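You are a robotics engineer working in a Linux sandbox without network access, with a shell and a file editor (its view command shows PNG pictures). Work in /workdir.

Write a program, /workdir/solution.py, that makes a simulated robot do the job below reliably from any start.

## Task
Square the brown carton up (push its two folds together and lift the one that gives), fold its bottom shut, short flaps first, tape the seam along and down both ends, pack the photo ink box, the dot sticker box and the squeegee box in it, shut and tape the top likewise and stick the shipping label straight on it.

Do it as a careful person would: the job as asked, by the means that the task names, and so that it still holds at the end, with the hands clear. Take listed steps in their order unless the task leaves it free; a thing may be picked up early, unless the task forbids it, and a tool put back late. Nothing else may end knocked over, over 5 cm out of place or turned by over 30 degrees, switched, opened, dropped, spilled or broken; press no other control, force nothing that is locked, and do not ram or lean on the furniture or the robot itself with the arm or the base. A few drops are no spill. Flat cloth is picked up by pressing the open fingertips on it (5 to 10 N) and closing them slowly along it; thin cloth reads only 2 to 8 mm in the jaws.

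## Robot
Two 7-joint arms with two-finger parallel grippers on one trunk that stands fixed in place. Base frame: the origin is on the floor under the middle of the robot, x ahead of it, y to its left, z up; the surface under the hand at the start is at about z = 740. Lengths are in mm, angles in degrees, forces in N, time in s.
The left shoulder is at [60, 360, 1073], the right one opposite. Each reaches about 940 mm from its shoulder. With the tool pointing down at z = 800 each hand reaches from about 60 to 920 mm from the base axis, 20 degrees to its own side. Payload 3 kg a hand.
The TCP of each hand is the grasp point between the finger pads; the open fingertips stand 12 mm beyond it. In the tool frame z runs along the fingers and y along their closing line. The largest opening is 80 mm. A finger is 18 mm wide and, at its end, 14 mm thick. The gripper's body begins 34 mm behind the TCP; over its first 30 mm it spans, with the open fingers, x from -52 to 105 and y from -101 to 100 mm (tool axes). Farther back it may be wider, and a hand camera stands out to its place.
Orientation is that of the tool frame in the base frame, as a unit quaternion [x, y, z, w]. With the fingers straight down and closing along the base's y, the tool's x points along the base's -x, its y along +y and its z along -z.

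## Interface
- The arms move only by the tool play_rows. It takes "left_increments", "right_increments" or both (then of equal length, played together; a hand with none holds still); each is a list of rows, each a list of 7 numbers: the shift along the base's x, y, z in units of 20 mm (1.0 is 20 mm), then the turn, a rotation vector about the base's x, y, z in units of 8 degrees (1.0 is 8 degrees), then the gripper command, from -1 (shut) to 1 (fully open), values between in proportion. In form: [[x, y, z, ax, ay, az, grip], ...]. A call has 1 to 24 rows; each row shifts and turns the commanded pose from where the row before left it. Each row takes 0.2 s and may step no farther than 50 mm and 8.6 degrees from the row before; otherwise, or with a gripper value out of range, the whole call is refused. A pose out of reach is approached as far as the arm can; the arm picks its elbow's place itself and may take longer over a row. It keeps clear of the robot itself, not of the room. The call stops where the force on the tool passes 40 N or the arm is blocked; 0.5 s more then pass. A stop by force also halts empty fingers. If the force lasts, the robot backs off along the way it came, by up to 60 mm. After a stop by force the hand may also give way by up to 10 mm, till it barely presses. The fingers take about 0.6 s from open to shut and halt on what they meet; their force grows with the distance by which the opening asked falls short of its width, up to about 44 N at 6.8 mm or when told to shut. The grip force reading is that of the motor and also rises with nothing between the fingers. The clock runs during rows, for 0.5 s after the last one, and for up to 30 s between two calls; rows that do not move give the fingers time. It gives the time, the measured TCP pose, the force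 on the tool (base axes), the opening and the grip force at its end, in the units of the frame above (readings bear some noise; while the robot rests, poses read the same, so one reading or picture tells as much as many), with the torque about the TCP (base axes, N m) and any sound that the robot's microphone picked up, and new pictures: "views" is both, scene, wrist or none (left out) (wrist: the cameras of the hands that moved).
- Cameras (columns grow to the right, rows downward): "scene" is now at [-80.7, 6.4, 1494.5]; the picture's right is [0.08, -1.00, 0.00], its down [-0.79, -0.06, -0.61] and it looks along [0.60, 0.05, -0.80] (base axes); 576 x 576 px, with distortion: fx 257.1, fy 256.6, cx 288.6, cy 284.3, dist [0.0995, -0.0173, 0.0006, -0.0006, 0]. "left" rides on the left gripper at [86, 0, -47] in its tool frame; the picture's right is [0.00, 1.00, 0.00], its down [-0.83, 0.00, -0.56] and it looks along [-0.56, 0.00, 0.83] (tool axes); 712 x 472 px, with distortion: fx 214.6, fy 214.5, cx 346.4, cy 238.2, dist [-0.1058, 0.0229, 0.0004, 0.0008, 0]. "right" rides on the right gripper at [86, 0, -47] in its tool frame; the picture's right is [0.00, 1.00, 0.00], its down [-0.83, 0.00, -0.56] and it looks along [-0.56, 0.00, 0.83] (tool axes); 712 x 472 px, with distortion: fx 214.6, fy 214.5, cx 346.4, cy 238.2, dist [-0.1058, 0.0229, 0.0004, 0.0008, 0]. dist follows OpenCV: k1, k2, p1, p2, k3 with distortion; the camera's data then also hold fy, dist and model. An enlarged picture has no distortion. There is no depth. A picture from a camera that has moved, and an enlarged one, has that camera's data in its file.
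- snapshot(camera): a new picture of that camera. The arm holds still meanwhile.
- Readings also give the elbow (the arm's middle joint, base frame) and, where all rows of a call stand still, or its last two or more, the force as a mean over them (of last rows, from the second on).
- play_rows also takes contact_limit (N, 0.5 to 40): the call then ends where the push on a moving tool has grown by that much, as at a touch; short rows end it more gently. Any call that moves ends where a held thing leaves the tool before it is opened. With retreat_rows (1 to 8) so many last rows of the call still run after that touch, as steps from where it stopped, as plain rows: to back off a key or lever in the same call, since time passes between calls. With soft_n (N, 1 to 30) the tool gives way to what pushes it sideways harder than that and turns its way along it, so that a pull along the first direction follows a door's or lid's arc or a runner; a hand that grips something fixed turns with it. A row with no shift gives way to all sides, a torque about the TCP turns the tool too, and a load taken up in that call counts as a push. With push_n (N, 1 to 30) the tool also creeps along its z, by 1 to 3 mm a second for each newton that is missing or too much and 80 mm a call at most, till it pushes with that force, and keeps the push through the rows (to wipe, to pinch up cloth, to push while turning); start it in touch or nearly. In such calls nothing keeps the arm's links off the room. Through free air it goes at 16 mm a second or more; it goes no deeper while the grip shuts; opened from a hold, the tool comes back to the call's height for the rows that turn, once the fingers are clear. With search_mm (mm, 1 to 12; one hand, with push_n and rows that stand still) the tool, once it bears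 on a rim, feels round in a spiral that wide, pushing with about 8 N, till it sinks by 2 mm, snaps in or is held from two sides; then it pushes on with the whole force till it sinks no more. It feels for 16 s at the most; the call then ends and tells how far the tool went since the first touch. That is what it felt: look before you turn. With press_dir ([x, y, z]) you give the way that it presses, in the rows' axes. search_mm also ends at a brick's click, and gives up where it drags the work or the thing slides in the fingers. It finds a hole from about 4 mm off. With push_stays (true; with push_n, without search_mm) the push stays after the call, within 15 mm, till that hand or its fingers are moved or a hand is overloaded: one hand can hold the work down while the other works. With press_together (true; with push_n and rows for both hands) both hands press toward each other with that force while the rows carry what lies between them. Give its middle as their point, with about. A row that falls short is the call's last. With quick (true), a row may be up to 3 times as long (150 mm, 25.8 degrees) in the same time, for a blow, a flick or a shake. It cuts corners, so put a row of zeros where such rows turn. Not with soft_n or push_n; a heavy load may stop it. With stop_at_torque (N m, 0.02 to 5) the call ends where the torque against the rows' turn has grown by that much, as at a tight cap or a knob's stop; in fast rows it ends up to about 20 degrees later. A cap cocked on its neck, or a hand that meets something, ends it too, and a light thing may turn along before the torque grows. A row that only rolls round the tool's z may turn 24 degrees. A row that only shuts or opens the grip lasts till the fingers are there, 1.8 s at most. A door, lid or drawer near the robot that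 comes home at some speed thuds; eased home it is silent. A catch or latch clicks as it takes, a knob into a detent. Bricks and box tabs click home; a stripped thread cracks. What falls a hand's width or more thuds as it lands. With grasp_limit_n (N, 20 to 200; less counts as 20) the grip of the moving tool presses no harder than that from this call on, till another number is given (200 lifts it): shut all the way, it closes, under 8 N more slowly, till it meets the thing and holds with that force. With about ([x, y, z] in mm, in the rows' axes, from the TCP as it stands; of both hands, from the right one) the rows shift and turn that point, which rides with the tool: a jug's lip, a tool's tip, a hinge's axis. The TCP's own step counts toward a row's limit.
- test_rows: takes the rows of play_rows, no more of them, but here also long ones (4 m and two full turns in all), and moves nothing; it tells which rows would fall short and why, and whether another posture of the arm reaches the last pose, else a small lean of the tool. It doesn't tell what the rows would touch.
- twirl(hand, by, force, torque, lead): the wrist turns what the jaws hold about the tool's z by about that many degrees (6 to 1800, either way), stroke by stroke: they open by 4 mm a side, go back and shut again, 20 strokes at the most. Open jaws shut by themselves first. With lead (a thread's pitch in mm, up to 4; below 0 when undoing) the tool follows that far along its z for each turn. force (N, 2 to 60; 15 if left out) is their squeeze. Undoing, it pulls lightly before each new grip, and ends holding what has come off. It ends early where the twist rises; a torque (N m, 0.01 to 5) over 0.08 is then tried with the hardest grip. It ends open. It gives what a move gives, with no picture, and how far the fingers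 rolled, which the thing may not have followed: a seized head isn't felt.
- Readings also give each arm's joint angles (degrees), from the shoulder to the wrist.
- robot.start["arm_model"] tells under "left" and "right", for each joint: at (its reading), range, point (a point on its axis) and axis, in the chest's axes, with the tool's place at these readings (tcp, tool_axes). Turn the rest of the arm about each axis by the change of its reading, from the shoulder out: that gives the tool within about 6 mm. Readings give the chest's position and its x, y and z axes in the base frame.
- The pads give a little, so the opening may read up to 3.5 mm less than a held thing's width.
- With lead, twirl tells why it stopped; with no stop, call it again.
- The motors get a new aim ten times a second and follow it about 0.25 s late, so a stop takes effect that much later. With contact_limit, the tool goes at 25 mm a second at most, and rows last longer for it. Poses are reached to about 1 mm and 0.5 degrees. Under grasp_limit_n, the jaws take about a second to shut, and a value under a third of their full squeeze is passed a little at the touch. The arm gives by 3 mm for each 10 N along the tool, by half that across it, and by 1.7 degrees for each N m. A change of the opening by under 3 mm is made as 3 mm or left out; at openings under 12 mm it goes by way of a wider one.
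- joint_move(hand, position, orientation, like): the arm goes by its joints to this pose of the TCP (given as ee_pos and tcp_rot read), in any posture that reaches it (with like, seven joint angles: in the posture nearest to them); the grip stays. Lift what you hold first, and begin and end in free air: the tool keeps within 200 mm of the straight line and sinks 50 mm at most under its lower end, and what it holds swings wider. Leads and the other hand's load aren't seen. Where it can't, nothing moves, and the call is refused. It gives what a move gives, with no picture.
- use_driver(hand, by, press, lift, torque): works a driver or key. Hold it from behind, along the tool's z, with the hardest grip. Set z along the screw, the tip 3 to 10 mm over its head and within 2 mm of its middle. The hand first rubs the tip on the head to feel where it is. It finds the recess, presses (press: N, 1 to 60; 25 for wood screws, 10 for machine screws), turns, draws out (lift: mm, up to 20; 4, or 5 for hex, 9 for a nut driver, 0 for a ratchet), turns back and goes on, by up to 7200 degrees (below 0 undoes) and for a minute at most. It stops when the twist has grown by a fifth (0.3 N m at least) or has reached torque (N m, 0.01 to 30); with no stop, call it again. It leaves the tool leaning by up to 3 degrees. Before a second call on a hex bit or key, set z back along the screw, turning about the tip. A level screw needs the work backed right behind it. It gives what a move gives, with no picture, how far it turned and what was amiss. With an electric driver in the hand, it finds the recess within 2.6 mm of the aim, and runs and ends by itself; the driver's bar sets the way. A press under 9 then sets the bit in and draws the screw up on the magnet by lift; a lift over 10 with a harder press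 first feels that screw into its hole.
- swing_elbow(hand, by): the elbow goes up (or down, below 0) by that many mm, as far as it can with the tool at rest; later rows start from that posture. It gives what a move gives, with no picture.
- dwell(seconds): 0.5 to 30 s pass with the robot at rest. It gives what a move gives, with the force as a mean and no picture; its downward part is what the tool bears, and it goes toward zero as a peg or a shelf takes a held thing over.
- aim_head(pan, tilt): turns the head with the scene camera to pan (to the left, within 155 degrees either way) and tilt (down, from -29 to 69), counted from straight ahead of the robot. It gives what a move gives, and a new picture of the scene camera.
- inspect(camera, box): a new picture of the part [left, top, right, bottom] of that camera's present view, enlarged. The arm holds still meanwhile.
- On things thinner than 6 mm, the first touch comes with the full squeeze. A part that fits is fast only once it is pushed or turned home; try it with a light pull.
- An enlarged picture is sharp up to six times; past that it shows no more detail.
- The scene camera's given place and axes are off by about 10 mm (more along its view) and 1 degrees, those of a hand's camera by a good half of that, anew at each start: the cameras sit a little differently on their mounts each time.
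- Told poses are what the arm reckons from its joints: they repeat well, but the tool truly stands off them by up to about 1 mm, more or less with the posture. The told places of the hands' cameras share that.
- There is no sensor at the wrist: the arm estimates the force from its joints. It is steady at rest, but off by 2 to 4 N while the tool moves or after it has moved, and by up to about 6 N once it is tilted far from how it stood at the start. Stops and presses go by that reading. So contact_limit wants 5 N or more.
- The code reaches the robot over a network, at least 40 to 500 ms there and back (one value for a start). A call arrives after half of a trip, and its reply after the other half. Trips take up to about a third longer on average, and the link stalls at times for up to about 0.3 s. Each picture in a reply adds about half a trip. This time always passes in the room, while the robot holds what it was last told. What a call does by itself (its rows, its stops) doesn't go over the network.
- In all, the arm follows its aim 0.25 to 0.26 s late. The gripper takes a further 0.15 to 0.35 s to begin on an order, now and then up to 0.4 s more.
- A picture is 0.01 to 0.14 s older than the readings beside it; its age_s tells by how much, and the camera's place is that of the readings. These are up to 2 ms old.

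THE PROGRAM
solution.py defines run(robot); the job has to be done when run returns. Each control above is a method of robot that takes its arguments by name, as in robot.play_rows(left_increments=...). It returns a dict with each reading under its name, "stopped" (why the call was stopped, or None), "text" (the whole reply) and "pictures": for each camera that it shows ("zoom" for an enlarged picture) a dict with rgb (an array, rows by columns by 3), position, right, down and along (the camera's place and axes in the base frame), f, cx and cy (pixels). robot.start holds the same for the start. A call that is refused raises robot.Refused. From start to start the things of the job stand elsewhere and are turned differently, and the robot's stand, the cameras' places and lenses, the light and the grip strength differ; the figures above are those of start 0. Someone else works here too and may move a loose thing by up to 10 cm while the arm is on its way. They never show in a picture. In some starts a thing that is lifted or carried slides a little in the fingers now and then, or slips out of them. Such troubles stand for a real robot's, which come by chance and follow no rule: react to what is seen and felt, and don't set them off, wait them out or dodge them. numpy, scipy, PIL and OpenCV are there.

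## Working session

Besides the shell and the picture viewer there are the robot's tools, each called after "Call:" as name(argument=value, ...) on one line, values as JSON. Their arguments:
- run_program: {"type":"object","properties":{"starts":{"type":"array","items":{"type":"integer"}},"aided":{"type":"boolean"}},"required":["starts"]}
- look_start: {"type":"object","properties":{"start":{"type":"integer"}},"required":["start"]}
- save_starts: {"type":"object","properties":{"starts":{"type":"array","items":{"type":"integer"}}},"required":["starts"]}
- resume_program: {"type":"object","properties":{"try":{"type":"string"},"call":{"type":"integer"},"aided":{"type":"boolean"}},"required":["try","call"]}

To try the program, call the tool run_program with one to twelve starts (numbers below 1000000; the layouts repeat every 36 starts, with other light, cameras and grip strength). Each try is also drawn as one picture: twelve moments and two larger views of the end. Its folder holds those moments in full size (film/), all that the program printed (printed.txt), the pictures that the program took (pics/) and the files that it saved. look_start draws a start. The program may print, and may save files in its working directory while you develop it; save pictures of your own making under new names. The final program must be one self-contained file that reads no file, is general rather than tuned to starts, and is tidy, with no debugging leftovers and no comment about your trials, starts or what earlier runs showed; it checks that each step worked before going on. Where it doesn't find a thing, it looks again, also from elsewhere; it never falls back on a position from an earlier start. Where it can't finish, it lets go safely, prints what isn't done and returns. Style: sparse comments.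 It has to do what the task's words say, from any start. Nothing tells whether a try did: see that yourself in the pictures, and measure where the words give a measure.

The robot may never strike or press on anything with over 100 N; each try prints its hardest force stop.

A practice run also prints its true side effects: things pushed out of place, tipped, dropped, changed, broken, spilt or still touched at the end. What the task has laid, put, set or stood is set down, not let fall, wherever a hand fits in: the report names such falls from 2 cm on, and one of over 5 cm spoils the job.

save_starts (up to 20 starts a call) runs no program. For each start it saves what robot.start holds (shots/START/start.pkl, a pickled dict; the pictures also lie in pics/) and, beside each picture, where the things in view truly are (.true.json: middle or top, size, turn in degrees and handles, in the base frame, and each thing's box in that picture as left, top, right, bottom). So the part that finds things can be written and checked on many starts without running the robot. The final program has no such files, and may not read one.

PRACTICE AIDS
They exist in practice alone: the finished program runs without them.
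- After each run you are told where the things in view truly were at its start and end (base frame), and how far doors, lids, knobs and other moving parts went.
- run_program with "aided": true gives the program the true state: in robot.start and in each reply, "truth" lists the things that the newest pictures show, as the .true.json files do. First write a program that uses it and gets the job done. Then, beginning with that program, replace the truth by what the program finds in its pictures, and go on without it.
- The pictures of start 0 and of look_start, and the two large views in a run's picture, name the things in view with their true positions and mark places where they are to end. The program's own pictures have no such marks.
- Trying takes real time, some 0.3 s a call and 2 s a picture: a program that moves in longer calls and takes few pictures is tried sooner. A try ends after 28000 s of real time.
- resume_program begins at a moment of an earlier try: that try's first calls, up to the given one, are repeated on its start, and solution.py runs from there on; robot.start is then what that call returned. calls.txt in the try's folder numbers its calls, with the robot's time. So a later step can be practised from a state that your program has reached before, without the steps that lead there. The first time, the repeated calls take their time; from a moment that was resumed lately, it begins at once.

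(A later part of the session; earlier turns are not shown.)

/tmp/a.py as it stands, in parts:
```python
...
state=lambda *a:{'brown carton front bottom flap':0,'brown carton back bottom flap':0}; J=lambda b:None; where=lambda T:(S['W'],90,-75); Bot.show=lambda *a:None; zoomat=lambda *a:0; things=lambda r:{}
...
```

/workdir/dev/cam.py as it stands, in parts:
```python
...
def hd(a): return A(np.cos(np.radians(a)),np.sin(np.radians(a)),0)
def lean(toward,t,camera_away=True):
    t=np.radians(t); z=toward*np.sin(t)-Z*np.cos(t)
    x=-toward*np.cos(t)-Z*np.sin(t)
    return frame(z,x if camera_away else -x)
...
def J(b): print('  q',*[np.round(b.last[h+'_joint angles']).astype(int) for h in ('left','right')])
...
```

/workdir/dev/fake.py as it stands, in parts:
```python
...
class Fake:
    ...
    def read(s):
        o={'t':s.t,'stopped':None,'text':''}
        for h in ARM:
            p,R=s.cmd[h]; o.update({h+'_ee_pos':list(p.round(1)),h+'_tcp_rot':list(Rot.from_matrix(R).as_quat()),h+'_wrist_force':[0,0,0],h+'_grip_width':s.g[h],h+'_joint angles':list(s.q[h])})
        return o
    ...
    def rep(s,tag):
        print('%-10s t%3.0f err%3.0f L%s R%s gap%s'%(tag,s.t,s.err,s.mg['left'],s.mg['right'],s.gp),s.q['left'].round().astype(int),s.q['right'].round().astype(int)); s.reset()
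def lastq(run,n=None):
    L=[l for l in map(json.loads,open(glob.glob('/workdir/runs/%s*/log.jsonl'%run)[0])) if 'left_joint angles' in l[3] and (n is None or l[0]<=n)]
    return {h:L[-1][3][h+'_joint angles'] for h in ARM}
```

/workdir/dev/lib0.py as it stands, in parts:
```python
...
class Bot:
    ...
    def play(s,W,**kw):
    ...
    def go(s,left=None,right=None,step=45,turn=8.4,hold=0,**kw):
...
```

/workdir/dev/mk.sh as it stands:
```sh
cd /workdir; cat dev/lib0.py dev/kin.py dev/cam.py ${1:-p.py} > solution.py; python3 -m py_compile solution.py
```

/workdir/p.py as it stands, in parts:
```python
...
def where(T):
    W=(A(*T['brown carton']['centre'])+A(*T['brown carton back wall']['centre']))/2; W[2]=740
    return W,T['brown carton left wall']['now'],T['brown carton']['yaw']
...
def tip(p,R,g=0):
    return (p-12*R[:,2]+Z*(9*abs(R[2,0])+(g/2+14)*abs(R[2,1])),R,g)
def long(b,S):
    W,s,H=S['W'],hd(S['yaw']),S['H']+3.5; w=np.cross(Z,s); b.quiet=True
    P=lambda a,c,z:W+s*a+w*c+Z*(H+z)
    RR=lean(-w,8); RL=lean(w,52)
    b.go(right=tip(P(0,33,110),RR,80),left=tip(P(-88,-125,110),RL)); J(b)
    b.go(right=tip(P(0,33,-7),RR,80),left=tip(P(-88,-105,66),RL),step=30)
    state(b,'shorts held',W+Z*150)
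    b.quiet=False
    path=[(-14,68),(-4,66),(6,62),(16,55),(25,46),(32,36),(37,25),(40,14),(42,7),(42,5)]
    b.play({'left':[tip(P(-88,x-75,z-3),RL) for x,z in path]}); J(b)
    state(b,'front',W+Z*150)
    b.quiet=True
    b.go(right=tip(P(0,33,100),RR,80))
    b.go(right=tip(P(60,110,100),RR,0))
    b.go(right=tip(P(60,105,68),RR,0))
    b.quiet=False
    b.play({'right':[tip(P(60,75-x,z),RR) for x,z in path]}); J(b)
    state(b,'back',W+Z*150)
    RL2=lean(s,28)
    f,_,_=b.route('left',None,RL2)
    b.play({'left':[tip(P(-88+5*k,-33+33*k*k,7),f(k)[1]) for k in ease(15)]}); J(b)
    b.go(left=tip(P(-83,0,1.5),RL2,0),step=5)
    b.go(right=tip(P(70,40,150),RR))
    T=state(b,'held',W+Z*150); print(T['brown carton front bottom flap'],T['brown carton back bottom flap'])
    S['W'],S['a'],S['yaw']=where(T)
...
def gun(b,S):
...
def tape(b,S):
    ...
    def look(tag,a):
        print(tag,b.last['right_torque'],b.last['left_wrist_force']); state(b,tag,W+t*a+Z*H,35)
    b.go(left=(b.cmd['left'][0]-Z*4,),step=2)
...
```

```bash
cd /workdir; cat dev/kin.py dev/cam.py dev/off.py dev/fake.py dev/bik.py dev/z.sh dev/mont.py dev/lg.py
```

```text
class Arm:
    def __init__(s,model,chest):
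        s.q0=np.array(model['at']); s.lim=np.array(model['range'],float)
        s.P=np.array(model['point'])+chest; s.W=np.array([unit(a) for a in model['axis']])
        s.tcp=np.array(model['tcp'])+chest
        s.R=Rot.from_matrix(np.array(model['tool_axes']).T).as_matrix()
        s.K=[np.array([[0,-w[2],w[1]],[w[2],0,-w[0]],[-w[1],w[0],0]]) for w in s.W]
        s.K2=[k@k for k in s.K]
    def fk(s,q):
        R=np.eye(3); t=np.zeros(3); P=np.empty((7,3)); W=np.empty((7,3))
        a=np.radians(np.asarray(q)-s.q0); sn,cs=np.sin(a),1-np.cos(a)
        for i in range(7):
            P[i]=R@s.P[i]+t; W[i]=R@s.W[i]
            R=R+R@(sn[i]*s.K[i]+cs[i]*s.K2[i]); t=P[i]-R@s.P[i]
        return R@s.tcp+t,R@s.R,P,W
    def ik(s,p,R,q,it=60,center=0.0):
        q=np.array(q,float); mid=s.lim.mean(1); half=(s.lim[:,1]-s.lim[:,0])/2
        for _ in range(it):
            p1,R1,P,W=s.fk(q)
            e=np.r_[(p-p1)/300,Rot.from_matrix(R@R1.T).as_rotvec()]
            J=np.vstack([np.cross(W,p1-P).T/300,W.T])
            x=(q-mid)/half
            w=1/(1+30*np.clip(abs(x)-0.8,0,1)*5)
            Ji=(J*w).T@np.linalg.inv((J*w)@J.T+2e-3*np.eye(6))
            n=-center*x**5
            dq=Ji@e+n-Ji@(J@n)
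            dq*=min(1,0.35/(abs(dq).max()+1e-9))
            q=np.clip(q+np.degrees(dq),s.lim[:,0]+1,s.lim[:,1]-1)
            if abs(dq).max()<2e-4: break
        p1,R1,_,_=s.fk(q)
        return q,np.linalg.norm(p1-p)+300*Rot.from_matrix(R@R1.T).magnitude()
    def margin(s,q): return np.minimum(q-s.lim[:,0],s.lim[:,1]-q)
    def track(s,poses,q):
        Q=[]; worst=0
        for p,R in poses:
            q,e=s.ik(p,R,q,15,0.1); Q.append(q); worst=max(worst,e)
        return np.array(Q),worst
def rays(pic,uv):
    uv=np.asarray(uv,float).reshape(-1,2)
    K=np.array([[pic['f'],0,pic['cx']],[0,pic.get('fy',pic['f']),pic['cy']],[0,0,1]])
    n=cv2.undistortPointsIter(uv.reshape(-1,1,2),K,np.array(pic.get('dist',np.zeros(5)),float),None,None,(cv2.TERM_CRITERIA_COUNT,40,0)).reshape(-1,2)
    return n[:,:1]*np.array(pic['right'])+n[:,1:]*np.array(pic['down'])+np.array(pic['along'])
def onplane(pic,uv,z):
    d=rays(pic,uv); o=np.array(pic['position'])
    return o+d*((z-o[2])/d[:,2])[:,None]
def project(pic,P):
    P=np.asarray(P,float); d=P-np.array(pic['position'])
    w=d@np.array(pic['along']); w=np.where(w>1,w,np.nan)
    x,y=d@np.array(pic['right'])/w,d@np.array(pic['down'])/w
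    k1,k2,p1,p2,_=pic.get('dist',np.zeros(5)); r=x*x+y*y; g=1+k1*r+k2*r*r
    g=np.where(r<(6 if k1<0 else 3.2),g,np.nan) if k1 else g
    x,y=x*g+2*p1*x*y+p2*(r+2*x*x),y*g+p1*(r+2*y*y)+2*p2*x*y
    return np.stack([pic['f']*x+pic['cx'],pic.get('fy',pic['f'])*y+pic['cy']],-1)
def zoomat(b,cam,P,half):
    pic=b.snap(cam); u,v=project(pic,P); h,w=pic['rgb'].shape[:2]
    hv=half*h/w
    u=np.clip(u,half,w-half); v=np.clip(v,hv,h-hv)
    return b.zoom(cam,[int(u-half),int(v-hv),int(u+half),int(v+hv)])
Z=A(0,0,1)
def things(r): 
    t=r['truth']; t=t['things'] if isinstance(t,dict) else t
    return {x['name']:x for x in t}
def state(b,tag='',P=None,half=70):
    if P is not None and hasattr(b,'scene'):
        u,v=project(b.scene,P)
        r=b.r.inspect(camera='scene',box=[int(u-half),int(v-half),int(u+half),int(v+half)])
    else:
        r=b.r.snapshot(camera='scene'); b.scene=r['pictures']['scene']
        if P is not None: return state(b,tag,P,half)
    T=things(r)
    c=T.get('brown carton',{})
    print(tag,c.get('centre'),c.get('yaw'),c.get('tilt'),' '.join('%s%.0f'%(''.join(w[0] for w in n.split()[2:]).replace('b','k',1 if 'back' in n else 0),t['now']) for n,t in sorted(T.items()) if 'brown' in n and 'now' in t))
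    return T
def hd(a): return A(np.cos(np.radians(a)),np.sin(np.radians(a)),0)
def lean(toward,t,camera_away=True):
    t=np.radians(t); z=toward*np.sin(t)-Z*np.cos(t)
    x=-toward*np.cos(t)-Z*np.sin(t)
    return frame(z,x if camera_away else -x)
U=A(1,-1,0)/2**.5; V=A(1,1,0)/2**.5
def tilt(d,t,up=True):
    t=np.radians(t); z=d*np.cos(t)-Z*np.sin(t); return frame(z,(d*np.sin(t)+Z*np.cos(t))*(1 if up else -1))
def jm(b,h,p,R,like=None):
    kw={} if like is None else {'like':[float(x) for x in like]}
    b.last=b.r.joint_move(hand=h,position=[float(x) for x in p],orientation=list(Rot.from_matrix(R).as_quat()),**kw)
    b.cmd[h]=(b.pos(h),b.rot(h)); b.show([h]); print('  q',np.round(b.last[h+'_joint angles']))
def J(b): print('  q',*[np.round(b.last[h+'_joint angles']).astype(int) for h in ('left','right')])
class Count:
    def __init__(s,r,n): s.r=r; s.n=n; s.start=r.start; s.Refused=r.Refused
    def __getattr__(s,k):
        f=getattr(s.r,k)
        def g(**kw):
            x=f(**kw); s.n+=1
            open('log.jsonl','a').write(json.dumps([s.n,k,{a:v for a,v in kw.items()},{a:v for a,v in x.items() if a not in ('pictures','truth','text')},x.get('text','') if x.get('stopped') or 'sound' in x.get('text','') else ''],default=lambda o:np.asarray(o).tolist())+'\n')
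            for key in x:
                if 'sound' in key or 'heard' in key: print('  SOUND',x[key])
            return x
        return g
def stages(robot,L,first=None,run=None,upto=None):
    import pickle
    S={'n':0}
    if first: S=pickle.load(open('/workdir/runs/%s/%s.pkl'%(run,first),'rb'))
    b=Bot(Count(robot,S['n']))
    if first: b.cmd,b.grip,b.scene=S['cmd'],S['grip'],S['scene']
    else: b.scene={k:v for k,v in robot.start['pictures']['scene'].items() if k!='rgb'}
    names=[f.__name__ for f in L]
    for f in L[names.index(first)+1 if first else 0:]:
        try:
            if f(b,S) is False: break
        except RuntimeError as e:
            import traceback; print('ABORT',e,[x.line[:90] for x in traceback.extract_tb(e.__traceback__) if x.name==f.__name__]); J(b); state(b,'abort',S.get('W',S['C'])+Z*100); break
        S.update(n=b.r.n,cmd=b.cmd,grip=b.grip,scene=b.scene); pickle.dump(S,open(f.__name__+'.pkl','wb'))
        print('==',f.__name__,'call',b.r.n,'real %.0f'%(time.time()-T00))
        if f.__name__==upto: break
import pickle,glob,os
for f in ['lib0.py','kin.py','cam.py']: exec(open('/workdir/dev/'+f).read())
np.set_printoptions(precision=1,suppress=True,linewidth=180)
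def start(s): return pickle.load(open(f'/workdir/shots/{s}/start.pkl','rb'))
def truth(s):
    T={}
    for c in ['scene','left','right']:
        for t in json.load(open(f'/workdir/shots/{s}/pics/000_{c}.true.json'))['things']: T[t['name']]=t
    return T
def load(f):
    f=f[:-4] if f.endswith('.png') else f
    p=json.load(open(f+'.json')); p['rgb']=cv2.imread(f+'.png')[:,:,::-1].copy()
    for k in ('position','right','down','along'): p[k]=np.array(p[k])
    return p
def ortho(pic,o,ex,ey,w,h,res=1.0):
    X,Y=np.meshgrid(np.arange(0,w,res),np.arange(0,h,res))
    uv=np.nan_to_num(project(pic,np.asarray(o,float)+X[...,None]*np.asarray(ex)+Y[...,None]*np.asarray(ey)),nan=-9).astype(np.float32)
    return cv2.remap(pic['rgb'],uv[...,0],uv[...,1],cv2.INTER_LINEAR)
def show(im): cv2.imwrite('/workdir/pics/m.png',im[:,:,::-1])
S0=start(0)
ARM={h:Arm(S0['arm_model'][h],np.array(S0['chest position'])) for h in ('left','right')}
U=A(1,-1,0)/2**.5; V=A(1,1,0)/2**.5
CORNERS=[A(205,-23,740),A(205,-164,740),A(276,-94,740),A(276,48,740),A(240,83,740),A(240,-129,740)]
def seeds(h):
    sg=1 if h=='right' else -1
    out=[]
    for q1,q3 in [(0,0),(-40,50),(40,-50),(-70,80),(70,-80)]:
        for q5 in (-90,0,90):
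            for q7 in (-160,-45,70): out.append([q1,20,q3,110,q5,60,q7])
    return out
def track(h,poses,q):
    a=ARM[h]; Q=[]; worst=0
    for i,(p,R) in enumerate(poses):
        if i:
            p0,R0=poses[i-1]; rv=Rot.from_matrix(R@R0.T).as_rotvec()
            n=int(max(np.linalg.norm(p-p0)/80,np.linalg.norm(rv)/0.35))+1
            for k in range(1,n):
                q,e=a.ik(p0+(p-p0)*k/n,Rot.from_rotvec(rv*k/n).as_matrix()@R0,q,12,0.15); worst=max(worst,e)
        q,e=a.ik(p,R,q,60 if i==0 else 25,0.15); Q.append(q); worst=max(worst,e)
        if worst>8: break
    return np.array(Q),worst
def best(h,poses,sd=None):
    res=[]; seen=[]
    for s in (sd or seeds(h)):
        q,e=ARM[h].ik(*poses[0],s,50,0.15)
        if e>3 or any(abs(q-x).max()<25 for x in seen): continue
        seen.append(q)
        Q,w=track(h,poses,q)
        if w<8:
            el=min(ARM[h].fk(x)[2][3][2] for x in Q)
            res.append((min(min(ARM[h].margin(x).min() for x in Q),25)+min(el-1150,0)*0.1+el*0.005,min(ARM[h].margin(x).min() for x in Q),el,Q))
    return max(res,key=lambda r:r[0]) if res else None
def rep(tag,h,f,cs=CORNERS,v=0):
    o=[]
    for C in cs:
        r=best(h,f(C)); o.append('--' if r is None else '%d/%d'%(r[1],r[2]))
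        if v and r is not None and C is cs[0]: print(r[3].round())
    print(tag,h,' '.join(o))
exec(open('/workdir/dev/bik.py').read())
class Fake:
    Refused=Exception
    def __init__(s,q,g=None):
        s.q={h:np.array(q[h],float) for h in ARM}; s.g=dict(g or {'left':80,'right':80}); s.t=0
        s.cmd={h:ARM[h].fk(s.q[h])[:2] for h in ARM}; s.reset(); s.start=dict(s.read(),arm_model=S0['arm_model']); s.start['chest position']=S0['chest position']
    def reset(s): s.mg={h:(99,0) for h in ARM}; s.gp=(999,); s.err=0; s.low=2000
    def read(s):
        o={'t':s.t,'stopped':None,'text':''}
        for h in ARM:
            p,R=s.cmd[h]; o.update({h+'_ee_pos':list(p.round(1)),h+'_tcp_rot':list(Rot.from_matrix(R).as_quat()),h+'_wrist_force':[0,0,0],h+'_grip_width':s.g[h],h+'_joint angles':list(s.q[h])})
        return o
    def note(s):
        for h in ARM:
            m=ARM[h].margin(s.q[h]); s.mg[h]=min(s.mg[h],(int(m.min()),int(m.argmin())+1))
        s.gp=min(s.gp,gap(s.q['left'],s.q['right'],s.g['left'],s.g['right'])+(round(s.t,1),))
    def play_rows(s,**kw):
        rows={h:np.array(kw[h+'_increments']) for h in ARM if h+'_increments' in kw}; n=len(next(iter(rows.values())))
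        for i in range(n):
            for h in rows:
                r=rows[h][i]; assert np.linalg.norm(r[:3])<=2.5 and (np.linalg.norm(r[3:6])<=8.6/8 or np.linalg.norm(np.cross(r[3:6],s.cmd[h][1][:,2]))<0.02),'step %s'%r
                p,R=s.cmd[h]; s.cmd[h]=p+r[:3]*20,Rot.from_rotvec(np.radians(r[3:6]*8)).as_matrix()@R; s.g[h]=(r[6]+1)*40
                if i%2 or i==n-1: s.q[h],e=ARM[h].ik(*s.cmd[h],s.q[h],6,0.02); s.err=max(s.err,e)
            s.t+=0.2
            if i%2 or i==n-1: s.note()
        s.t+=0.8; return s.read()
    def dwell(s,seconds): s.t+=seconds; return s.read()
    def rep(s,tag):
        print('%-10s t%3.0f err%3.0f L%s R%s gap%s'%(tag,s.t,s.err,s.mg['left'],s.mg['right'],s.gp),s.q['left'].round().astype(int),s.q['right'].round().astype(int)); s.reset()
def lastq(run,n=None):
    L=[l for l in map(json.loads,open(glob.glob('/workdir/runs/%s*/log.jsonl'%run)[0])) if 'left_joint angles' in l[3] and (n is None or l[0]<=n)]
    return {h:L[-1][3][h+'_joint angles'] for h in ARM}
exec(open('/workdir/dev/off.py').read())
sn=lambda a:np.sin(np.radians(a)); cs=lambda a:np.cos(np.radians(a))
def bfk(a,q):
    n=len(q); R=np.tile(np.eye(3),(n,1,1)); t=np.zeros((n,3)); P=np.empty((n,7,3)); W=np.empty((n,7,3))
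    an=np.radians(q-a.q0); s_,c_=np.sin(an),1-np.cos(an)
    for i in range(7):
        P[:,i]=R@a.P[i]+t; W[:,i]=R@a.W[i]
        R=R+R@(s_[:,i,None,None]*a.K[i]+c_[:,i,None,None]*a.K2[i]); t=P[:,i]-R@a.P[i]
    return R@a.tcp+t,R@a.R,P,W
def bik(a,p,R,q,it,center=0.15):
    mid=a.lim.mean(1); half=(a.lim[:,1]-a.lim[:,0])/2
    for k in range(it+1):
        p1,R1,P,W=bfk(a,q)
        e=np.concatenate([(p-p1)/300,Rot.from_matrix(R@R1.transpose(0,2,1)).as_rotvec()],1)
        if k==it: break
        Jt=np.concatenate([np.cross(W,p1[:,None]-P)/300,W],2); J=Jt.transpose(0,2,1)
        x=(q-mid)/half; w=1/(1+150*np.clip(abs(x)-0.85,0,1))
        n=-center*x**5*(k<it-2)
        Jw=Jt*w[:,:,None]
        y=np.linalg.solve(J@Jw+1e-3*np.eye(6),(e-(J@n[...,None])[...,0])[...,None])
        dq=(Jw@y)[...,0]+n
        dq*=np.minimum(1,0.4/(abs(dq).max(1,keepdims=True)+1e-9))
        q=np.clip(q+np.degrees(dq),a.lim[:,0]+1,a.lim[:,1]-1)
    return q,300*np.linalg.norm(e,axis=1),P
def scan(tag,h,f,cs_=CORNERS,v=0,sd=None):
    a=ARM[h]; S=np.array(sd if sd is not None else seeds(h),float); m=len(S)
    paths=[f(C) for C in cs_]; K=len(paths[0])
    pp=lambda i:(np.repeat([x[i][0] for x in paths],m,0),np.repeat([x[i][1] for x in paths],m,0))
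    q=np.tile(S,(len(cs_),1)); p,R=pp(0); q,err,P=bik(a,p,R,q,40)
    mg=np.minimum(q-a.lim[:,0],a.lim[:,1]-q).min(1); el=P[:,3,2]; Q=[q]
    for i in range(1,K):
        p1,R1=pp(i); rv=Rot.from_matrix(R1@R.transpose(0,2,1)).as_rotvec()
        n=int(max(np.linalg.norm(p1-p,axis=1).max()/70,np.linalg.norm(rv,axis=1).max()/0.3))+1
        for k in range(1,n+1):
            q,e,P=bik(a,p+(p1-p)*k/n,Rot.from_rotvec(rv*k/n).as_matrix()@R,q,7)
            err=np.maximum(err,e); mg=np.minimum(mg,np.minimum(q-a.lim[:,0],a.lim[:,1]-q).min(1)); el=np.minimum(el,P[:,3,2])
        p,R=p1,R1; Q.append(q)
    sc=np.where(err<6,np.minimum(mg,25)+np.minimum(el-1150,0)*0.1+el*0.005,-1e3).reshape(-1,m); o=[]
    for c in range(len(cs_)):
        j=c*m+sc[c].argmax(); o.append('--' if sc[c].max()<-500 else '%d/%d'%(mg[j],el[j]))
        if v and c<v and sc[c].max()>-500: print(np.array([x[j] for x in Q]).round().astype(int))
    print(tag,h[0],' '.join(o),flush=True)
def gunpose(P,s,psi,gx,lam):
    x=-cs(psi)*s-sn(psi)*Z; y=-sn(psi)*s+cs(psi)*Z; z=np.cross(x,y)
    o=P-235*x+33*y
    return o+gx*x, frame(-z*cs(lam)+x*sn(lam),-x)
def balls(h,q,g=0):
    p,R,P,W=ARM[h].fk(q); o=[]; W[::2]*=1 if h=='right' else -1
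    def cap(a,b,r,n,name): o.extend((a+(b-a)*k,r,name) for k in np.linspace(0,1,n))
    cap(P[1]-60*W[1],P[1]+60*W[1],60,3,'l2'); cap(P[2]-220*W[2],P[2]-70*W[2],60,4,'l3'); cap(P[3]-60*W[3],P[3]+60*W[3],60,3,'l4')
    cap(P[4]-310*W[4],P[4]-210*W[4],60,3,'l5'); cap(P[4]-200*W[4]-70*W[5],P[4]-20*W[4]-80*W[5],30,6,'l5b')
    cap(P[5]-70*W[5],P[5]+10*W[5],52,3,'l6'); cap(P[6]-160*W[6],P[6]-27*W[6],44,5,'l7')
    T=lambda *v:p+R@A(*v)
    cap(T(0,-78,-62),T(0,78,-62),25,7,'hand'); cap(T(0,-70,-82),T(0,70,-82),28,6,'hand'); cap(T(-38,0,-62),T(-38,0,-72),17,2,'block'); cap(T(90,0,-64),T(90,0,-72),19,2,'cam')
    for sg in (1,-1): cap(T(0,sg*(g/2+7),4),T(0,sg*(g/2+14),-28),10,3,'finger')
    return np.array([x[0] for x in o]),np.array([x[1] for x in o]),[x[2] for x in o]
def gap(ql,qr,gl=0,gr=0):
    a,ra,na=balls('left',ql,gl); b,rb,nb=balls('right',qr,gr)
    d=np.linalg.norm(a[:,None]-b[None],axis=2)-ra[:,None]-rb[None]; i,j=np.unravel_index(d.argmin(),d.shape)
    return int(d[i,j]),na[i],nb[j]
cd /workdir; d=$(ls -d runs/* | tail -1); python3 dev/mont.py ${1:-4} ${2:-400} "$d/pics/${3:-*zoom}.png"
import sys,glob
from PIL import Image, ImageDraw
# mont.py cols width files...
cols=int(sys.argv[1]); w=int(sys.argv[2]); fs=[f for a in sys.argv[3:] for f in sorted(glob.glob(a))]
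ims=[Image.open(f).convert('RGB') for f in fs]
ims=[i.resize((w,int(i.height*w/i.width)),Image.LANCZOS) for i in ims]
rows=[ims[i:i+cols] for i in range(0,len(ims),cols)]
H=[max(i.height for i in r) for r in rows]
W=Image.new('RGB',(cols*w,sum(H))); y=0;k=0
for r,h in zip(rows,H):
    for j,i in enumerate(r):
        W.paste(i,(j*w,y)); ImageDraw.Draw(W).text((j*w+3,y+3),fs[k].split('/')[-1],fill=(255,255,0)); k+=1
    y+=h
W.save('/workdir/pics/m.png'); print(W.size,len(fs))
import json,sys,glob,numpy as np
d=sys.argv[1]; d=sorted(glob.glob('/workdir/runs/*'))[-1] if d=='-' else glob.glob('/workdir/runs/%s*'%d)[0]
a,b=int(sys.argv[2]),int(sys.argv[3]); hs=sys.argv[4:] or ['left','right']
for l in open(d+'/log.jsonl'):
    n,k,kw,x,t=json.loads(l)
    if a<=n<=b and 'left_ee_pos' in x:
        print(n,k,x['t'],*['%s %s F%s q%s w%s'%(h[0],x[h+'_ee_pos'],np.round(x[h+'_wrist_force']).astype(int),np.round(x[h+'_joint angles']).astype(int),x[h+'_grip_width']) for h in hs],x['stopped'],{k:v for k,v in x.items() if not k.startswith(('left_','right_','chest','head','left joints','right joints')) and k not in('t','stopped')})
```

Call:
resume_program(try="024_start1", call=50, aided=true)

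```text
start 1: the program ran to its end; ended at 110 s after 10 calls; force stops 1, the hardest at 49 N; side effects: order back bottom is still touched; order front bottom is still touched; picture: runs/027_start1/film.png
truly, at the start (base frame, mm): brown carton middle [562.0, -244.0, 742.0], turned -45.0 degrees; photo ink box middle [346.0, -192.0, 761.0], turned -134.0 degrees; brown carton inside top [531.0, -275.0, 818.0], turned -45.0 degrees; dot sticker box middle [436.0, -50.0, 759.0], turned -100.0 degrees; squeegee box middle [716.0, -85.0, 752.0], turned 94.0 degrees; shipping label middle [548.0, 11.0, 815.0], turned -45.0 degrees; label feeder middle [566.0, 29.0, 777.0], turned -45.0 degrees; brown carton back bottom flap middle [605.0, -413.0, 751.0], turned to 0.0 degrees (shut 90.0, open 0.0); brown carton front bottom flap middle [499.0, -307.0, 742.0], turned to 0.0 degrees (shut 90.0, open 0.0); brown carton left bottom flap middle [481.0, -283.0, 748.0], turned to 0.0 degrees (shut 90.0, open 0.0); brown carton left top flap middle [601.0, -163.0, 748.0], turned to 0.0 degrees (shut 90.0, open 0.0); brown carton back wall middle [668.0, -350.0, 751.0], turned to 178.0 degrees (shut 90.0, open 0.0); brown carton front top flap middle [625.0, -181.0, 742.0], turned to 0.0 degrees (shut 90.0, open 0.0); light switch rocker middle [872.0, 165.0, 1193.0], turned to 7.0 degrees (shut -7.0, open 7.0); brown carton left wall middle [541.0, -223.0, 748.0], turned to 2.0 degrees (shut 90.0, open 0.0); carton leaflet middle [915.0, -40.0, 873.0], turned -45.0 degrees
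truly, at the end (base frame, mm): brown carton middle [507.0, -298.0, 866.0], turned -93.0 degrees; photo ink box middle [346.0, -192.0, 761.0], turned -134.0 degrees; brown carton inside top [584.0, -303.0, 911.0], turned -93.0 degrees; dot sticker box middle [436.0, -50.0, 759.0], turned -100.0 degrees; squeegee box middle [716.0, -85.0, 752.0], turned 94.0 degrees; shipping label middle [548.0, 11.0, 815.0], turned -45.0 degrees; brown carton back bottom flap middle [648.0, -308.0, 953.0], turned to 18.1 degrees (shut 90.0, open 0.0); brown carton front bottom flap middle [508.0, -298.0, 955.0], turned to 1.5 degrees (shut 90.0, open 0.0); brown carton left bottom flap middle [587.0, -234.0, 920.0], turned to 79.6 degrees (shut 90.0, open 0.0); brown carton right bottom flap middle [580.0, -372.0, 918.0], turned to 82.4 degrees (shut 90.0, open 0.0); brown carton left wall middle [590.0, -197.0, 866.0], turned to 89.4 degrees (shut 90.0, open 0.0); brown carton back wall middle [660.0, -309.0, 866.0], turned to 90.6 degrees (shut 90.0, open 0.0); brown carton right wall middle [578.0, -410.0, 866.0], turned to 89.4 degrees (shut 90.0, open 0.0); brown carton front top flap middle [512.0, -299.0, 778.0], turned to 6.7 degrees (shut 90.0, open 0.0); brown carton left top flap middle [590.0, -196.0, 781.0], turned to -1.0 degrees (shut 90.0, open 0.0); brown carton back top flap middle [661.0, -309.0, 778.0], turned to -0.2 degrees (shut 90.0, open 0.0)
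truly, parts that move: brown carton back bottom flap turns from 90 (shut) to 0 (open) degrees: 0 at the start, 0 to 18.2 on the way, 18.1 at the end; brown carton front bottom flap turns from 90 (shut) to 0 (open) degrees: 0 at the start, 0 to 4.5 on the way, 1.5 at the end; brown carton left bottom flap turns from 90 (shut) to 0 (open) degrees: 0 at the start, 0 to 93.9 on the way, 79.6 at the end; brown carton left top flap turns from 90 (shut) to 0 (open) degrees: 0 at the start, -1 to 0 on the way, -1 at the end; brown carton back wall turns from 90 (shut) to 0 (open) degrees: 178 at the start, 87.6 to 178 on the way, 90.6 at the end; brown carton front top flap turns from 90 (shut) to 0 (open) degrees: 0 at the start, -3.3 to 8.4 on the way, 6.7 at the end; light switch rocker turns from -7 (shut) to 7 (open) degrees: 7 at the start, 7 to 7 on the way, 7 at the end; brown carton left wall turns from 90 (shut) to 0 (open) degrees: 2 at the start, 2 to 92.4 on the way, 89.4 at the end
  q [ 64  30  10  89 -60  74 113] [ -29    6   37  116   -5   68 -185]
shorts held [488.0, -319.0, 866.0] -74.0 90 kbf0 ktf0 kw93 fbf1 lbf94 ltf-1 lw87 rbf93 rtf-0 rw87
t101.6 l [494.9, -229.2, 934.3] F[-6  0  4] w0 
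  q [ 59  40   5  88 -66  62 118] [ -31   18   40  122  -15   53 -178]
front [517.0, -303.0, 866.0] -86.0 90 kbf5 ktf5 kw88 fbf4 ftf-3 lbf93 ltf-1 lw92 rbf92 rw92
t109.0 r [640.4, -346.5, 1001.0] F[ 2 -2 10] w8 stopped in row 7 (right hand): the force on the tool passed its limit 
ABORT stop ["b.play({'right':[tip(P(60,75-x,z),RR) for x,z in path]}); J(b)"]
  q [ 59  40   5  88 -66  62 118] [ -34   16   39  111  -13   62 -185]
abort [507.0, -298.0, 866.0] -93.0 90 kbf18 ktf-0 kw90 fbf2 ftf7 lbf80 ltf-1 lw89 rbf82 rw90
```

```bash
cd /workdir; sh dev/z.sh 3 520; python3 dev/lg.py - 50 62
```

```text
(1560, 1040) 4
51 play_rows 96.3 l [408.9, -253.1, 1040.3] F[ 1  2 -2] q[ 64  30  10  89 -60  74 113] w0.0 r [595.6, -292.4, 1041.1] F[0 0 1] q[ -29    6   37  116   -5   68 -185] w79.9 None {}
52 play_rows 98.4 l [427.5, -247.9, 996.1] F[-1  1 -2] q[ 63  33   8  90 -62  70 116] w0.0 r [595.6, -292.9, 924.2] F[-1  0  2] q[ -31   18   40  122  -16   53 -178] w79.9 None {}
54 play_rows 101.6 l [494.9, -229.2, 934.3] F[-6  0  4] q[ 59  40   5  88 -66  62 118] w0.0 r [596.1, -292.9, 925.1] F[1 0 3] q[ -31   18   40  122  -15   53 -178] w79.9 None {}
56 play_rows 103.8 l [496.8, -227.9, 932.6] F[-2  0 -1] q[ 59  40   5  88 -66  62 118] w0.0 r [595.3, -293.1, 1030.5] F[1 0 0] q[ -33    7   42  117   -6   66 -184] w79.9 None {}
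57 play_rows 105.6 l [497.1, -228.0, 932.4] F[-2  1  0] q[ 59  40   5  88 -66  62 118] w0.0 r [686.3, -329.0, 1030.8] F[1 0 0] q[ -29   24   38   95  -17   74 -182] w0.0 None {}
58 play_rows 107.0 l [496.7, -228.0, 932.6] F[-2  1  0] q[ 59  40   5  88 -66  62 118] w0.0 r [682.6, -330.6, 1003.7] F[ 0  0 12] q[ -29   25   37   99  -18   70 -182] w0.0 None {}
59 play_rows 109.0 l [491.2, -228.7, 931.5] F[-3  2 -1] q[ 59  40   5  88 -66  62 118] w0.0 r [640.4, -346.5, 1001.0] F[ 2 -2 10] q[ -34   16   39  111  -13   62 -185] w7.8 stopped in row 7 (right hand): the force on the tool passed its limit at 49 N (the readings are from after the stop); the commanded pose is now the measured one {'stops so far': '1, the hardest at 49 N', 'stopped in row 7 (right hand)': 'the force on the tool passed its limit at 49 N (the readings are from after the stop); the commanded pose is now the measured one'}
```

View /workdir/pics/m.png

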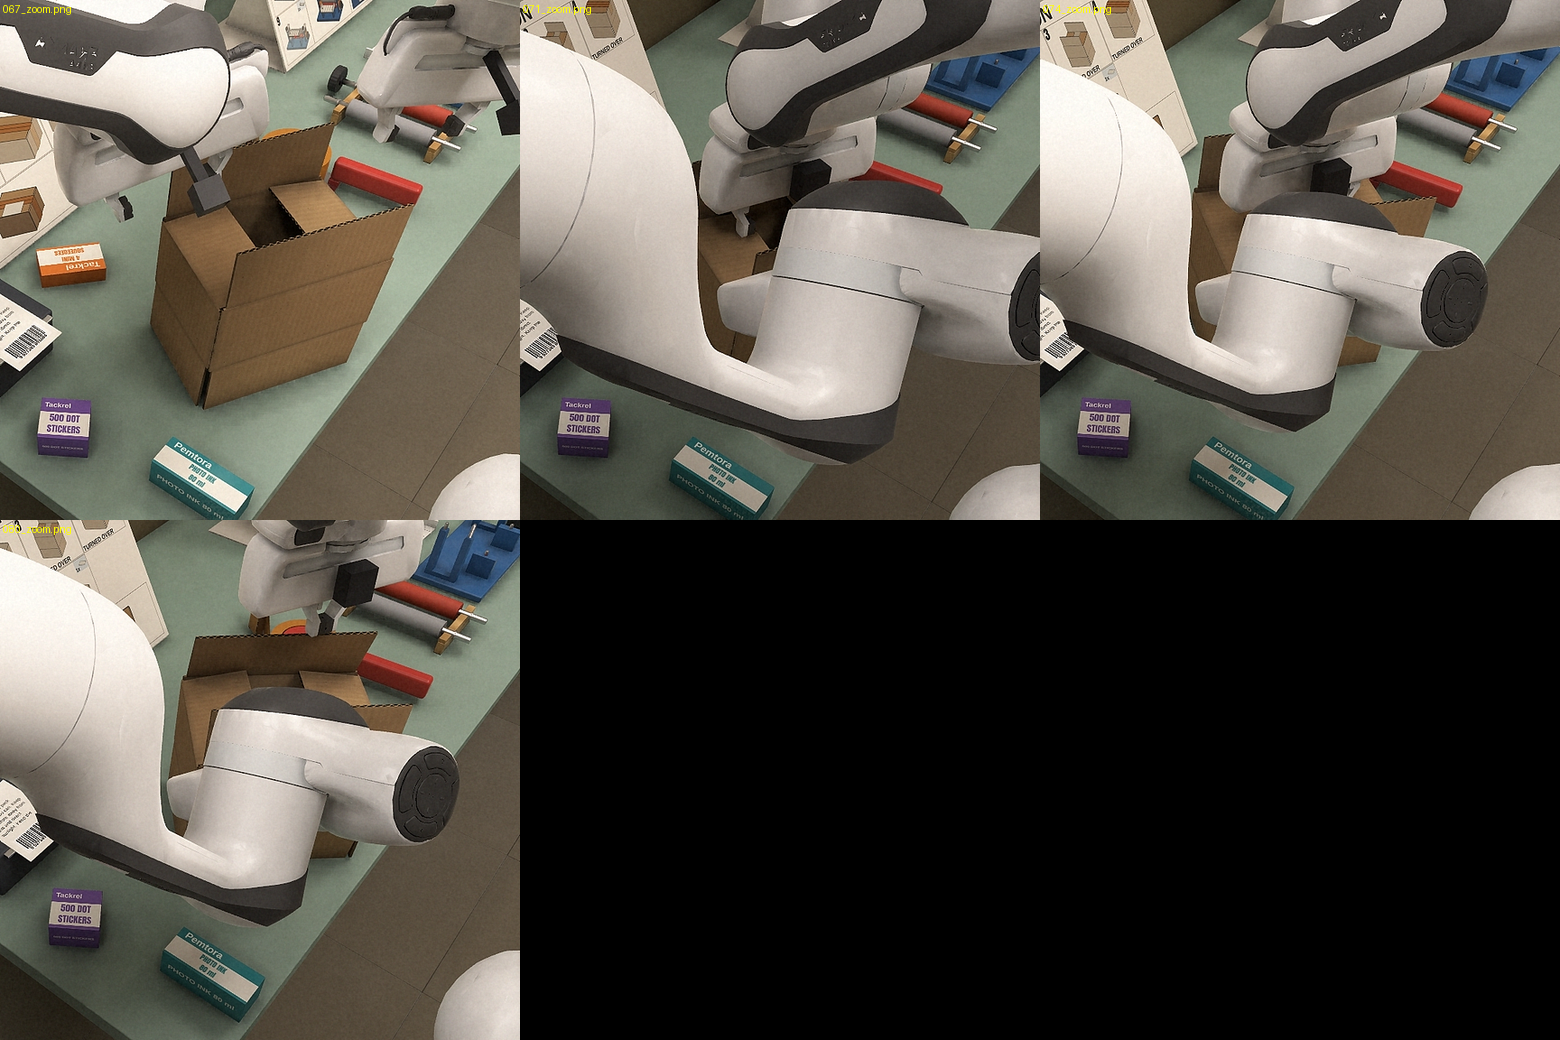

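```bash
cd /workdir; cat /tmp/a.py; python3 - <<'E'
s=open('p.py').read()
a=s.index('def long(b,S):'); e=s.index('def gunpose')
s=s[:a]+'''def long(b,S,da=35,tl=55):
    W,s,H=S['W'],hd(S['yaw']),S['H']+3.5; w=np.cross(Z,s); b.quiet=True
    P=lambda a,c,z:W+s*a+w*c+Z*(H+z)
    RR=lean(-w,0); RL=S['RL']=lean(hd(S['yaw']+da),tl)
    b.go(right=tip(P(0,30,110),RR,10),left=tip(P(-90,-125,110),RL)); J(b)
    b.go(right=tip(P(0,30,-3),RR,10),left=tip(P(-90,-108,60),RL),step=30)
    b.quiet=False
    b.go(right=(None,None,33),hold=3)
    b.go(right=tip(P(0,30,-16),RR,33),step=5)
    state(b,'shorts held',W+Z*150)
    path=[(-20,62),(-10,62),(0,60),(10,55),(19,46),(26,36),(31,25),(35,14),(37,7),(37,4)]
    b.play({'left':[tip(P(-90,x-75,z-3),RL) for x,z in path]}); J(b)
    state(b,'front',W+Z*150)
    b.go(left=tip(P(-90,-38,-2),RL),right=(None,None,0),hold=2)
    b.quiet=True
    b.go(right=tip(P(10,30,100),RR))
    b.go(right=tip(P(45,110,100),RR))
    b.go(right=tip(P(45,105,62),RR))
    b.quiet=False
    b.play({'right':[tip(P(45,75-x,z),RR) for x,z in path]}); J(b)
    state(b,'back',W+Z*150)
    b.go(left=tip(P(-90,-38,6),RL),step=5)
    b.go(left=tip(P(-88,0,6),RL),step=15)
    b.go(left=tip(P(-88,0,1.5),RL),step=5)
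    b.go(right=tip(P(70,40,150),RR))
    T=state(b,'held',W+Z*150); print(T['brown carton front bottom flap'],T['brown carton back bottom flap'])
    S['W'],S['a'],S['yaw']=where(T)
'''+s[e:]
open('p.py','w').write(s)
E
```

```text
exec(open('/workdir/dev/fake.py').read()); exec(open('/workdir/p.py').read())
state=lambda *a:{'brown carton front bottom flap':0,'brown carton back bottom flap':0}; J=lambda b:None; where=lambda T:(S['W'],90,-75); Bot.show=lambda *a:None; zoomat=lambda *a:0; things=lambda r:{}
Fake.snapshot=lambda s,camera:0
for O in CORNERS[1:2]:
    f=Fake(lastq('024')); b=Bot(f); S=dict(O=O,W=O+U*350+V*155,yaw=-75,H=173.5)
    for st in (long,gun): st(b,S); f.rep(st.__name__)
```

```bash
cd /workdir; cat > /tmp/a.py <<'E'
exec(open('/workdir/dev/fake.py').read()); exec(open('/workdir/p.py').read())
state=lambda *a:{'brown carton front bottom flap':0,'brown carton back bottom flap':0}; J=lambda b:None; where=lambda T:(S['W'],90,-75); Bot.show=lambda *a:None; zoomat=lambda *a:0; things=lambda r:{}
Fake.snapshot=lambda s,camera:0
for O in CORNERS[1:2]:
  for da,tl in [(20,55),(35,55),(50,55),(35,62)]:
    f=Fake(lastq('024')); b=Bot(f); S=dict(O=O,W=O+U*350+V*155,yaw=-75,H=173.5)
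    long(b,S,da,tl); f.rep('%d %d'%(da,tl))
    gun(b,S); f.rep('gun')
    b.last['right_torque']=0
    Fake.read0=getattr(Fake,'read0',Fake.read); Fake.read=lambda s:dict(s.read0(),right_torque=0)
    tape(b,S); f.rep('tape')
E
python3 /tmp/a.py 2>&1 | grep -v '^None\|^0 0\|^touch\|^edge\|^top'
```

```text
20 55      t 29 err  0 L(4, 6) R(20, 7) gap(42, 'finger', 'hand', 12.6) [ 43  38   5 112 -11 -25   3] [ -81   14   86  115  -16   65 -184]
gun        t 46 err  0 L(8, 6) R(22, 7) gap(167, 'block', 'hand', 29.0) [ 43  38   5 112 -11 -25   3] [-111   67   89  131  -53   15 -185]
tape       t 66 err  0 L(7, 6) R(16, 6) gap(174, 'block', 'hand', 64.8) [ 42  39   7 112  -8 -25   0] [-129   23  111  145  -72  -16 -139]
35 55      t 29 err  1 L(5, 7) R(20, 7) gap(44, 'finger', 'hand', 12.6) [  -9   66   71  105 -133   43   88] [ -81   14   86  115  -16   65 -184]
gun        t 46 err  0 L(30, 5) R(22, 7) gap(168, 'block', 'hand', 29.0) [  -9   66   71  105 -133   43   88] [-111   67   89  131  -53   15 -185]
tape       t 66 err  0 L(30, 5) R(16, 6) gap(169, 'block', 'hand', 64.8) [  -9   67   71  105 -134   43   88] [-129   23  111  145  -72  -16 -139]
50 55      t 29 err  1 L(5, 7) R(20, 7) gap(46, 'finger', 'hand', 12.6) [ 98  53 -59 108 -35 -11  84] [ -81   14   86  115  -16   65 -184]
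gun        t 46 err  0 L(21, 6) R(22, 7) gap(167, 'block', 'hand', 29.0) [ 98  53 -59 108 -35 -11  84] [-111   67   89  131  -53   15 -185]
tape       t 66 err  0 L(21, 6) R(16, 6) gap(161, 'hand', 'hand', 64.8) [ 98  54 -59 109 -33 -12  82] [-129   23  111  145  -72  -16 -139]
35 62      t 29 err  9 L(1, 7) R(20, 7) gap(44, 'finger', 'hand', 12.6) [ -11   71   73  107 -147   46   94] [ -81   14   86  115  -16   65 -184]
gun        t 46 err  0 L(17, 5) R(22, 7) gap(178, 'block', 'hand', 29.0) [ -11   71   73  107 -147   46   94] [-111   67   89  131  -53   15 -185]
tape       t 66 err  0 L(16, 5) R(16, 6) gap(177, 'block', 'hand', 64.8) [ -11   71   73  107 -147   46   94] [-129   23  111  145  -72  -16 -139]
```

```bash
cd /workdir; cat > /tmp/a.py <<'E'
exec(open('/workdir/dev/fake.py').read()); exec(open('/workdir/p.py').read())
state=lambda *a:{'brown carton front bottom flap':0,'brown carton back bottom flap':0}; J=lambda b:None; where=lambda T:(S['W'],90,-75); Bot.show=lambda *a:None; zoomat=lambda *a:0; things=lambda r:{}
print(ARM['left'].lim.T,ARM['right'].lim.T)
for da,tl in [(20,35),(20,42),(35,35),(35,42),(50,42)]:
  for O in [CORNERS[1],CORNERS[4],CORNERS[2]]:
    f=Fake(lastq('024')); b=Bot(f); S=dict(O=O,W=O+U*350+V*155,yaw=-75,H=173.5)
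    long(b,S,da,tl); f.rep('%d %d'%(da,tl))
E
python3 /tmp/a.py 2>&1 | grep -v '^None\|^0 0\|^touch\|^edge\|^top'
```

```text
[[-164.  -99. -164.    6. -164.  -33. -209.]
 [ 164.   99.  164.  174.  164.  179.  119.]] [[-164.  -99. -164.    6. -164.  -33. -209.]
 [ 164.   99.  164.  174.  164.  179.  119.]]
20 35      t 29 err  0 L(39, 6) R(20, 7) gap(27, 'hand', 'hand', 13.0) [ 26  36  23 104 -37   9  21] [ -81   14   86  115  -16   65 -184]
20 35      t 29 err  0 L(27, 4) R(50, 7) gap(27, 'hand', 'hand', 13.0) [ 18  16  20 129  64   7 -82] [ -24   26   56   95  -23   71 -158]
20 35      t 29 err  0 L(37, 6) R(33, 7) gap(27, 'hand', 'hand', 13.0) [ 15  37  27 105 -26   8   2] [ -42   24   57   97  -21   70 -175]
20 42      t 29 err  0 L(27, 6) R(20, 7) gap(34, 'hand', 'hand', 13.0) [ 31  36  15 105 -50  -2  35] [ -81   14   86  115  -16   65 -184]
20 42      t 29 err  0 L(29, 4) R(50, 7) gap(34, 'hand', 'hand', 13.0) [  20   16   18  126   96    9 -113] [ -24   26   56   95  -23   71 -158]
20 42      t 29 err  0 L(26, 6) R(33, 7) gap(34, 'hand', 'hand', 13.0) [ 15  38  25 108 -32  -2   8] [ -42   24   57   97  -21   70 -175]
35 35      t 29 err  0 L(45, 6) R(20, 7) gap(35, 'block', 'hand', 13.0) [ 36  34  13 102 -49  13  50] [ -81   14   86  115  -16   65 -184]
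35 35      t 29 err  0 L(23, 4) R(50, 7) gap(35, 'block', 'hand', 13.0) [ 11  17  23 137   9  -7 -19] [ -24   26   56   95  -23   71 -158]
35 35      t 29 err  0 L(40, 6) R(33, 7) gap(35, 'block', 'hand', 13.0) [ 25  35  16 104 -42   9  35] [ -42   24   57   97  -21   70 -175]
35 42      t 29 err  0 L(37, 6) R(20, 7) gap(43, 'block', 'hand', 13.0) [ 43  34   2 102 -67   5  70] [ -81   14   86  115  -16   65 -184]
35 42      t 29 err  0 L(11, 6) R(50, 7) gap(43, 'block', 'hand', 13.0) [ 13  18  16 139 -14 -18   1] [ -24   26   56   95  -23   71 -158]
35 42      t 29 err  0 L(30, 6) R(33, 7) gap(43, 'block', 'hand', 13.0) [ 32  35   5 104 -60  -1  55] [ -42   24   57   97  -21   70 -175]
50 42      t 29 err  0 L(28, 7) R(20, 7) gap(45, 'block', 'hand', 14.2) [ 53  33  -5 101 -65  15  84] [ -81   14   86  115  -16   65 -184]
50 42      t 29 err  1 L(13, 7) R(50, 7) gap(45, 'block', 'hand', 14.2) [ -40   42   72  128 -114   32   89] [ -24   26   56   95  -23   71 -158]
50 42      t 29 err  0 L(31, 7) R(33, 7) gap(45, 'block', 'hand', 14.2) [ 40  33  -1 102 -69  10  79] [ -42   24   57   97  -21   70 -175]
```

```bash
cd /workdir; sed -i 's/def long(b,S,da=35,tl=55)/def long(b,S,da=38,tl=35)/' p.py; sh dev/mk.sh
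```

```text
(no output)
```

Call:
resume_program(try="024_start1", call=50, aided=true)

```text
start 1: the program ran to its end; ended at 104 s after 7 calls; force stops 0; side effects: order left bottom is still touched; order right bottom is still touched; picture: runs/028_start1/film.png
truly, at the start (base frame, mm): brown carton middle [562.0, -244.0, 742.0], turned -45.0 degrees; photo ink box middle [346.0, -192.0, 761.0], turned -134.0 degrees; brown carton inside top [531.0, -275.0, 818.0], turned -45.0 degrees; dot sticker box middle [436.0, -50.0, 759.0], turned -100.0 degrees; squeegee box middle [716.0, -85.0, 752.0], turned 94.0 degrees; shipping label middle [548.0, 11.0, 815.0], turned -45.0 degrees; label feeder middle [566.0, 29.0, 777.0], turned -45.0 degrees; brown carton back bottom flap middle [605.0, -413.0, 751.0], turned to 0.0 degrees (shut 90.0, open 0.0); brown carton front bottom flap middle [499.0, -307.0, 742.0], turned to 0.0 degrees (shut 90.0, open 0.0); brown carton left bottom flap middle [481.0, -283.0, 748.0], turned to 0.0 degrees (shut 90.0, open 0.0); brown carton left top flap middle [601.0, -163.0, 748.0], turned to 0.0 degrees (shut 90.0, open 0.0); brown carton back wall middle [668.0, -350.0, 751.0], turned to 178.0 degrees (shut 90.0, open 0.0); brown carton front top flap middle [625.0, -181.0, 742.0], turned to 0.0 degrees (shut 90.0, open 0.0); light switch rocker middle [872.0, 165.0, 1193.0], turned to 7.0 degrees (shut -7.0, open 7.0); brown carton left wall middle [541.0, -223.0, 748.0], turned to 2.0 degrees (shut 90.0, open 0.0); carton leaflet middle [915.0, -40.0, 873.0], turned -45.0 degrees
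truly, at the end (base frame, mm): brown carton middle [488.0, -319.0, 866.0], turned -74.0 degrees; photo ink box middle [346.0, -192.0, 761.0], turned -134.0 degrees; brown carton inside top [562.0, -297.0, 911.0], turned -74.0 degrees; dot sticker box middle [436.0, -50.0, 759.0], turned -100.0 degrees; squeegee box middle [716.0, -85.0, 752.0], turned 94.0 degrees; shipping label middle [548.0, 11.0, 815.0], turned -45.0 degrees; brown carton back bottom flap middle [637.0, -282.0, 955.0], turned to 0.5 degrees (shut 90.0, open 0.0); brown carton back wall middle [637.0, -282.0, 866.0], turned to 92.6 degrees (shut 90.0, open 0.0); brown carton right bottom flap middle [583.0, -366.0, 912.0], turned to 91.7 degrees (shut 90.0, open 0.0); brown carton left bottom flap middle [542.0, -235.0, 913.0], turned to 90.2 degrees (shut 90.0, open 0.0); brown carton front bottom flap middle [488.0, -319.0, 955.0], turned to 0.7 degrees (shut 90.0, open 0.0); brown carton right wall middle [592.0, -403.0, 866.0], turned to 87.4 degrees (shut 90.0, open 0.0); brown carton left wall middle [533.0, -198.0, 866.0], turned to 87.4 degrees (shut 90.0, open 0.0); brown carton back top flap middle [637.0, -282.0, 778.0], turned to 0.5 degrees (shut 90.0, open 0.0); brown carton right top flap middle [592.0, -403.0, 782.0], turned to -0.0 degrees (shut 90.0, open 0.0); brown carton front top flap middle [488.0, -319.0, 778.0], turned to 0.2 degrees (shut 90.0, open 0.0)
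truly, parts that move: brown carton back bottom flap turns from 90 (shut) to 0 (open) degrees: 0 at the start, 0 to 0.5 on the way, 0.5 at the end; brown carton front bottom flap turns from 90 (shut) to 0 (open) degrees: 0 at the start, 0 to 0.7 on the way, 0.7 at the end; brown carton left bottom flap turns from 90 (shut) to 0 (open) degrees: 0 at the start, 0 to 90.2 on the way, 90.2 at the end; brown carton left top flap turns from 90 (shut) to 0 (open) degrees: 0 at the start, -1 to 0 on the way, -1 at the end; brown carton back wall turns from 90 (shut) to 0 (open) degrees: 178 at the start, 92.6 to 178 on the way, 92.6 at the end; brown carton front top flap turns from 90 (shut) to 0 (open) degrees: 0 at the start, 0 to 0.2 on the way, 0.2 at the end; light switch rocker turns from -7 (shut) to 7 (open) degrees: 7 at the start, 7 to 7 on the way, 7 at the end; brown carton left wall turns from 90 (shut) to 0 (open) degrees: 2 at the start, 2 to 87.4 on the way, 87.4 at the end
  q [ 41  18  20 110 -45  27  59] [ -26    0   33  124    0   56 -189]
t100.3 r [590.9, -292.9, 925.4] F[-1  0  1] w33 
t102.1 r [591.1, -292.8, 912.9] F[0 2 2] w33 
shorts held [488.0, -319.0, 866.0] -74.0 90 kbf0 ktf0 kw93 fbf1 ftf0 lbf90 lw87 rbf92 rtf-0 rw87
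  REACH left  row 1 (row 1: the arm would meet the other arm; short by 13.0 mm and 0.0 degrees)
ABORT reach ["b.play({'left':[tip(P(-90,x-75,z-3),RL) for x,z in path]}); J(b)"]
  q [ 43  23  16 110 -51  22  64] [ -26   13   33  130  -12   40 -180]
abort [488.0, -319.0, 866.0] -74.0 90 kbf0 ktf0 kw93 fbf1 ftf0 lbf90 lw87 rbf92 rtf-0 rw87
```

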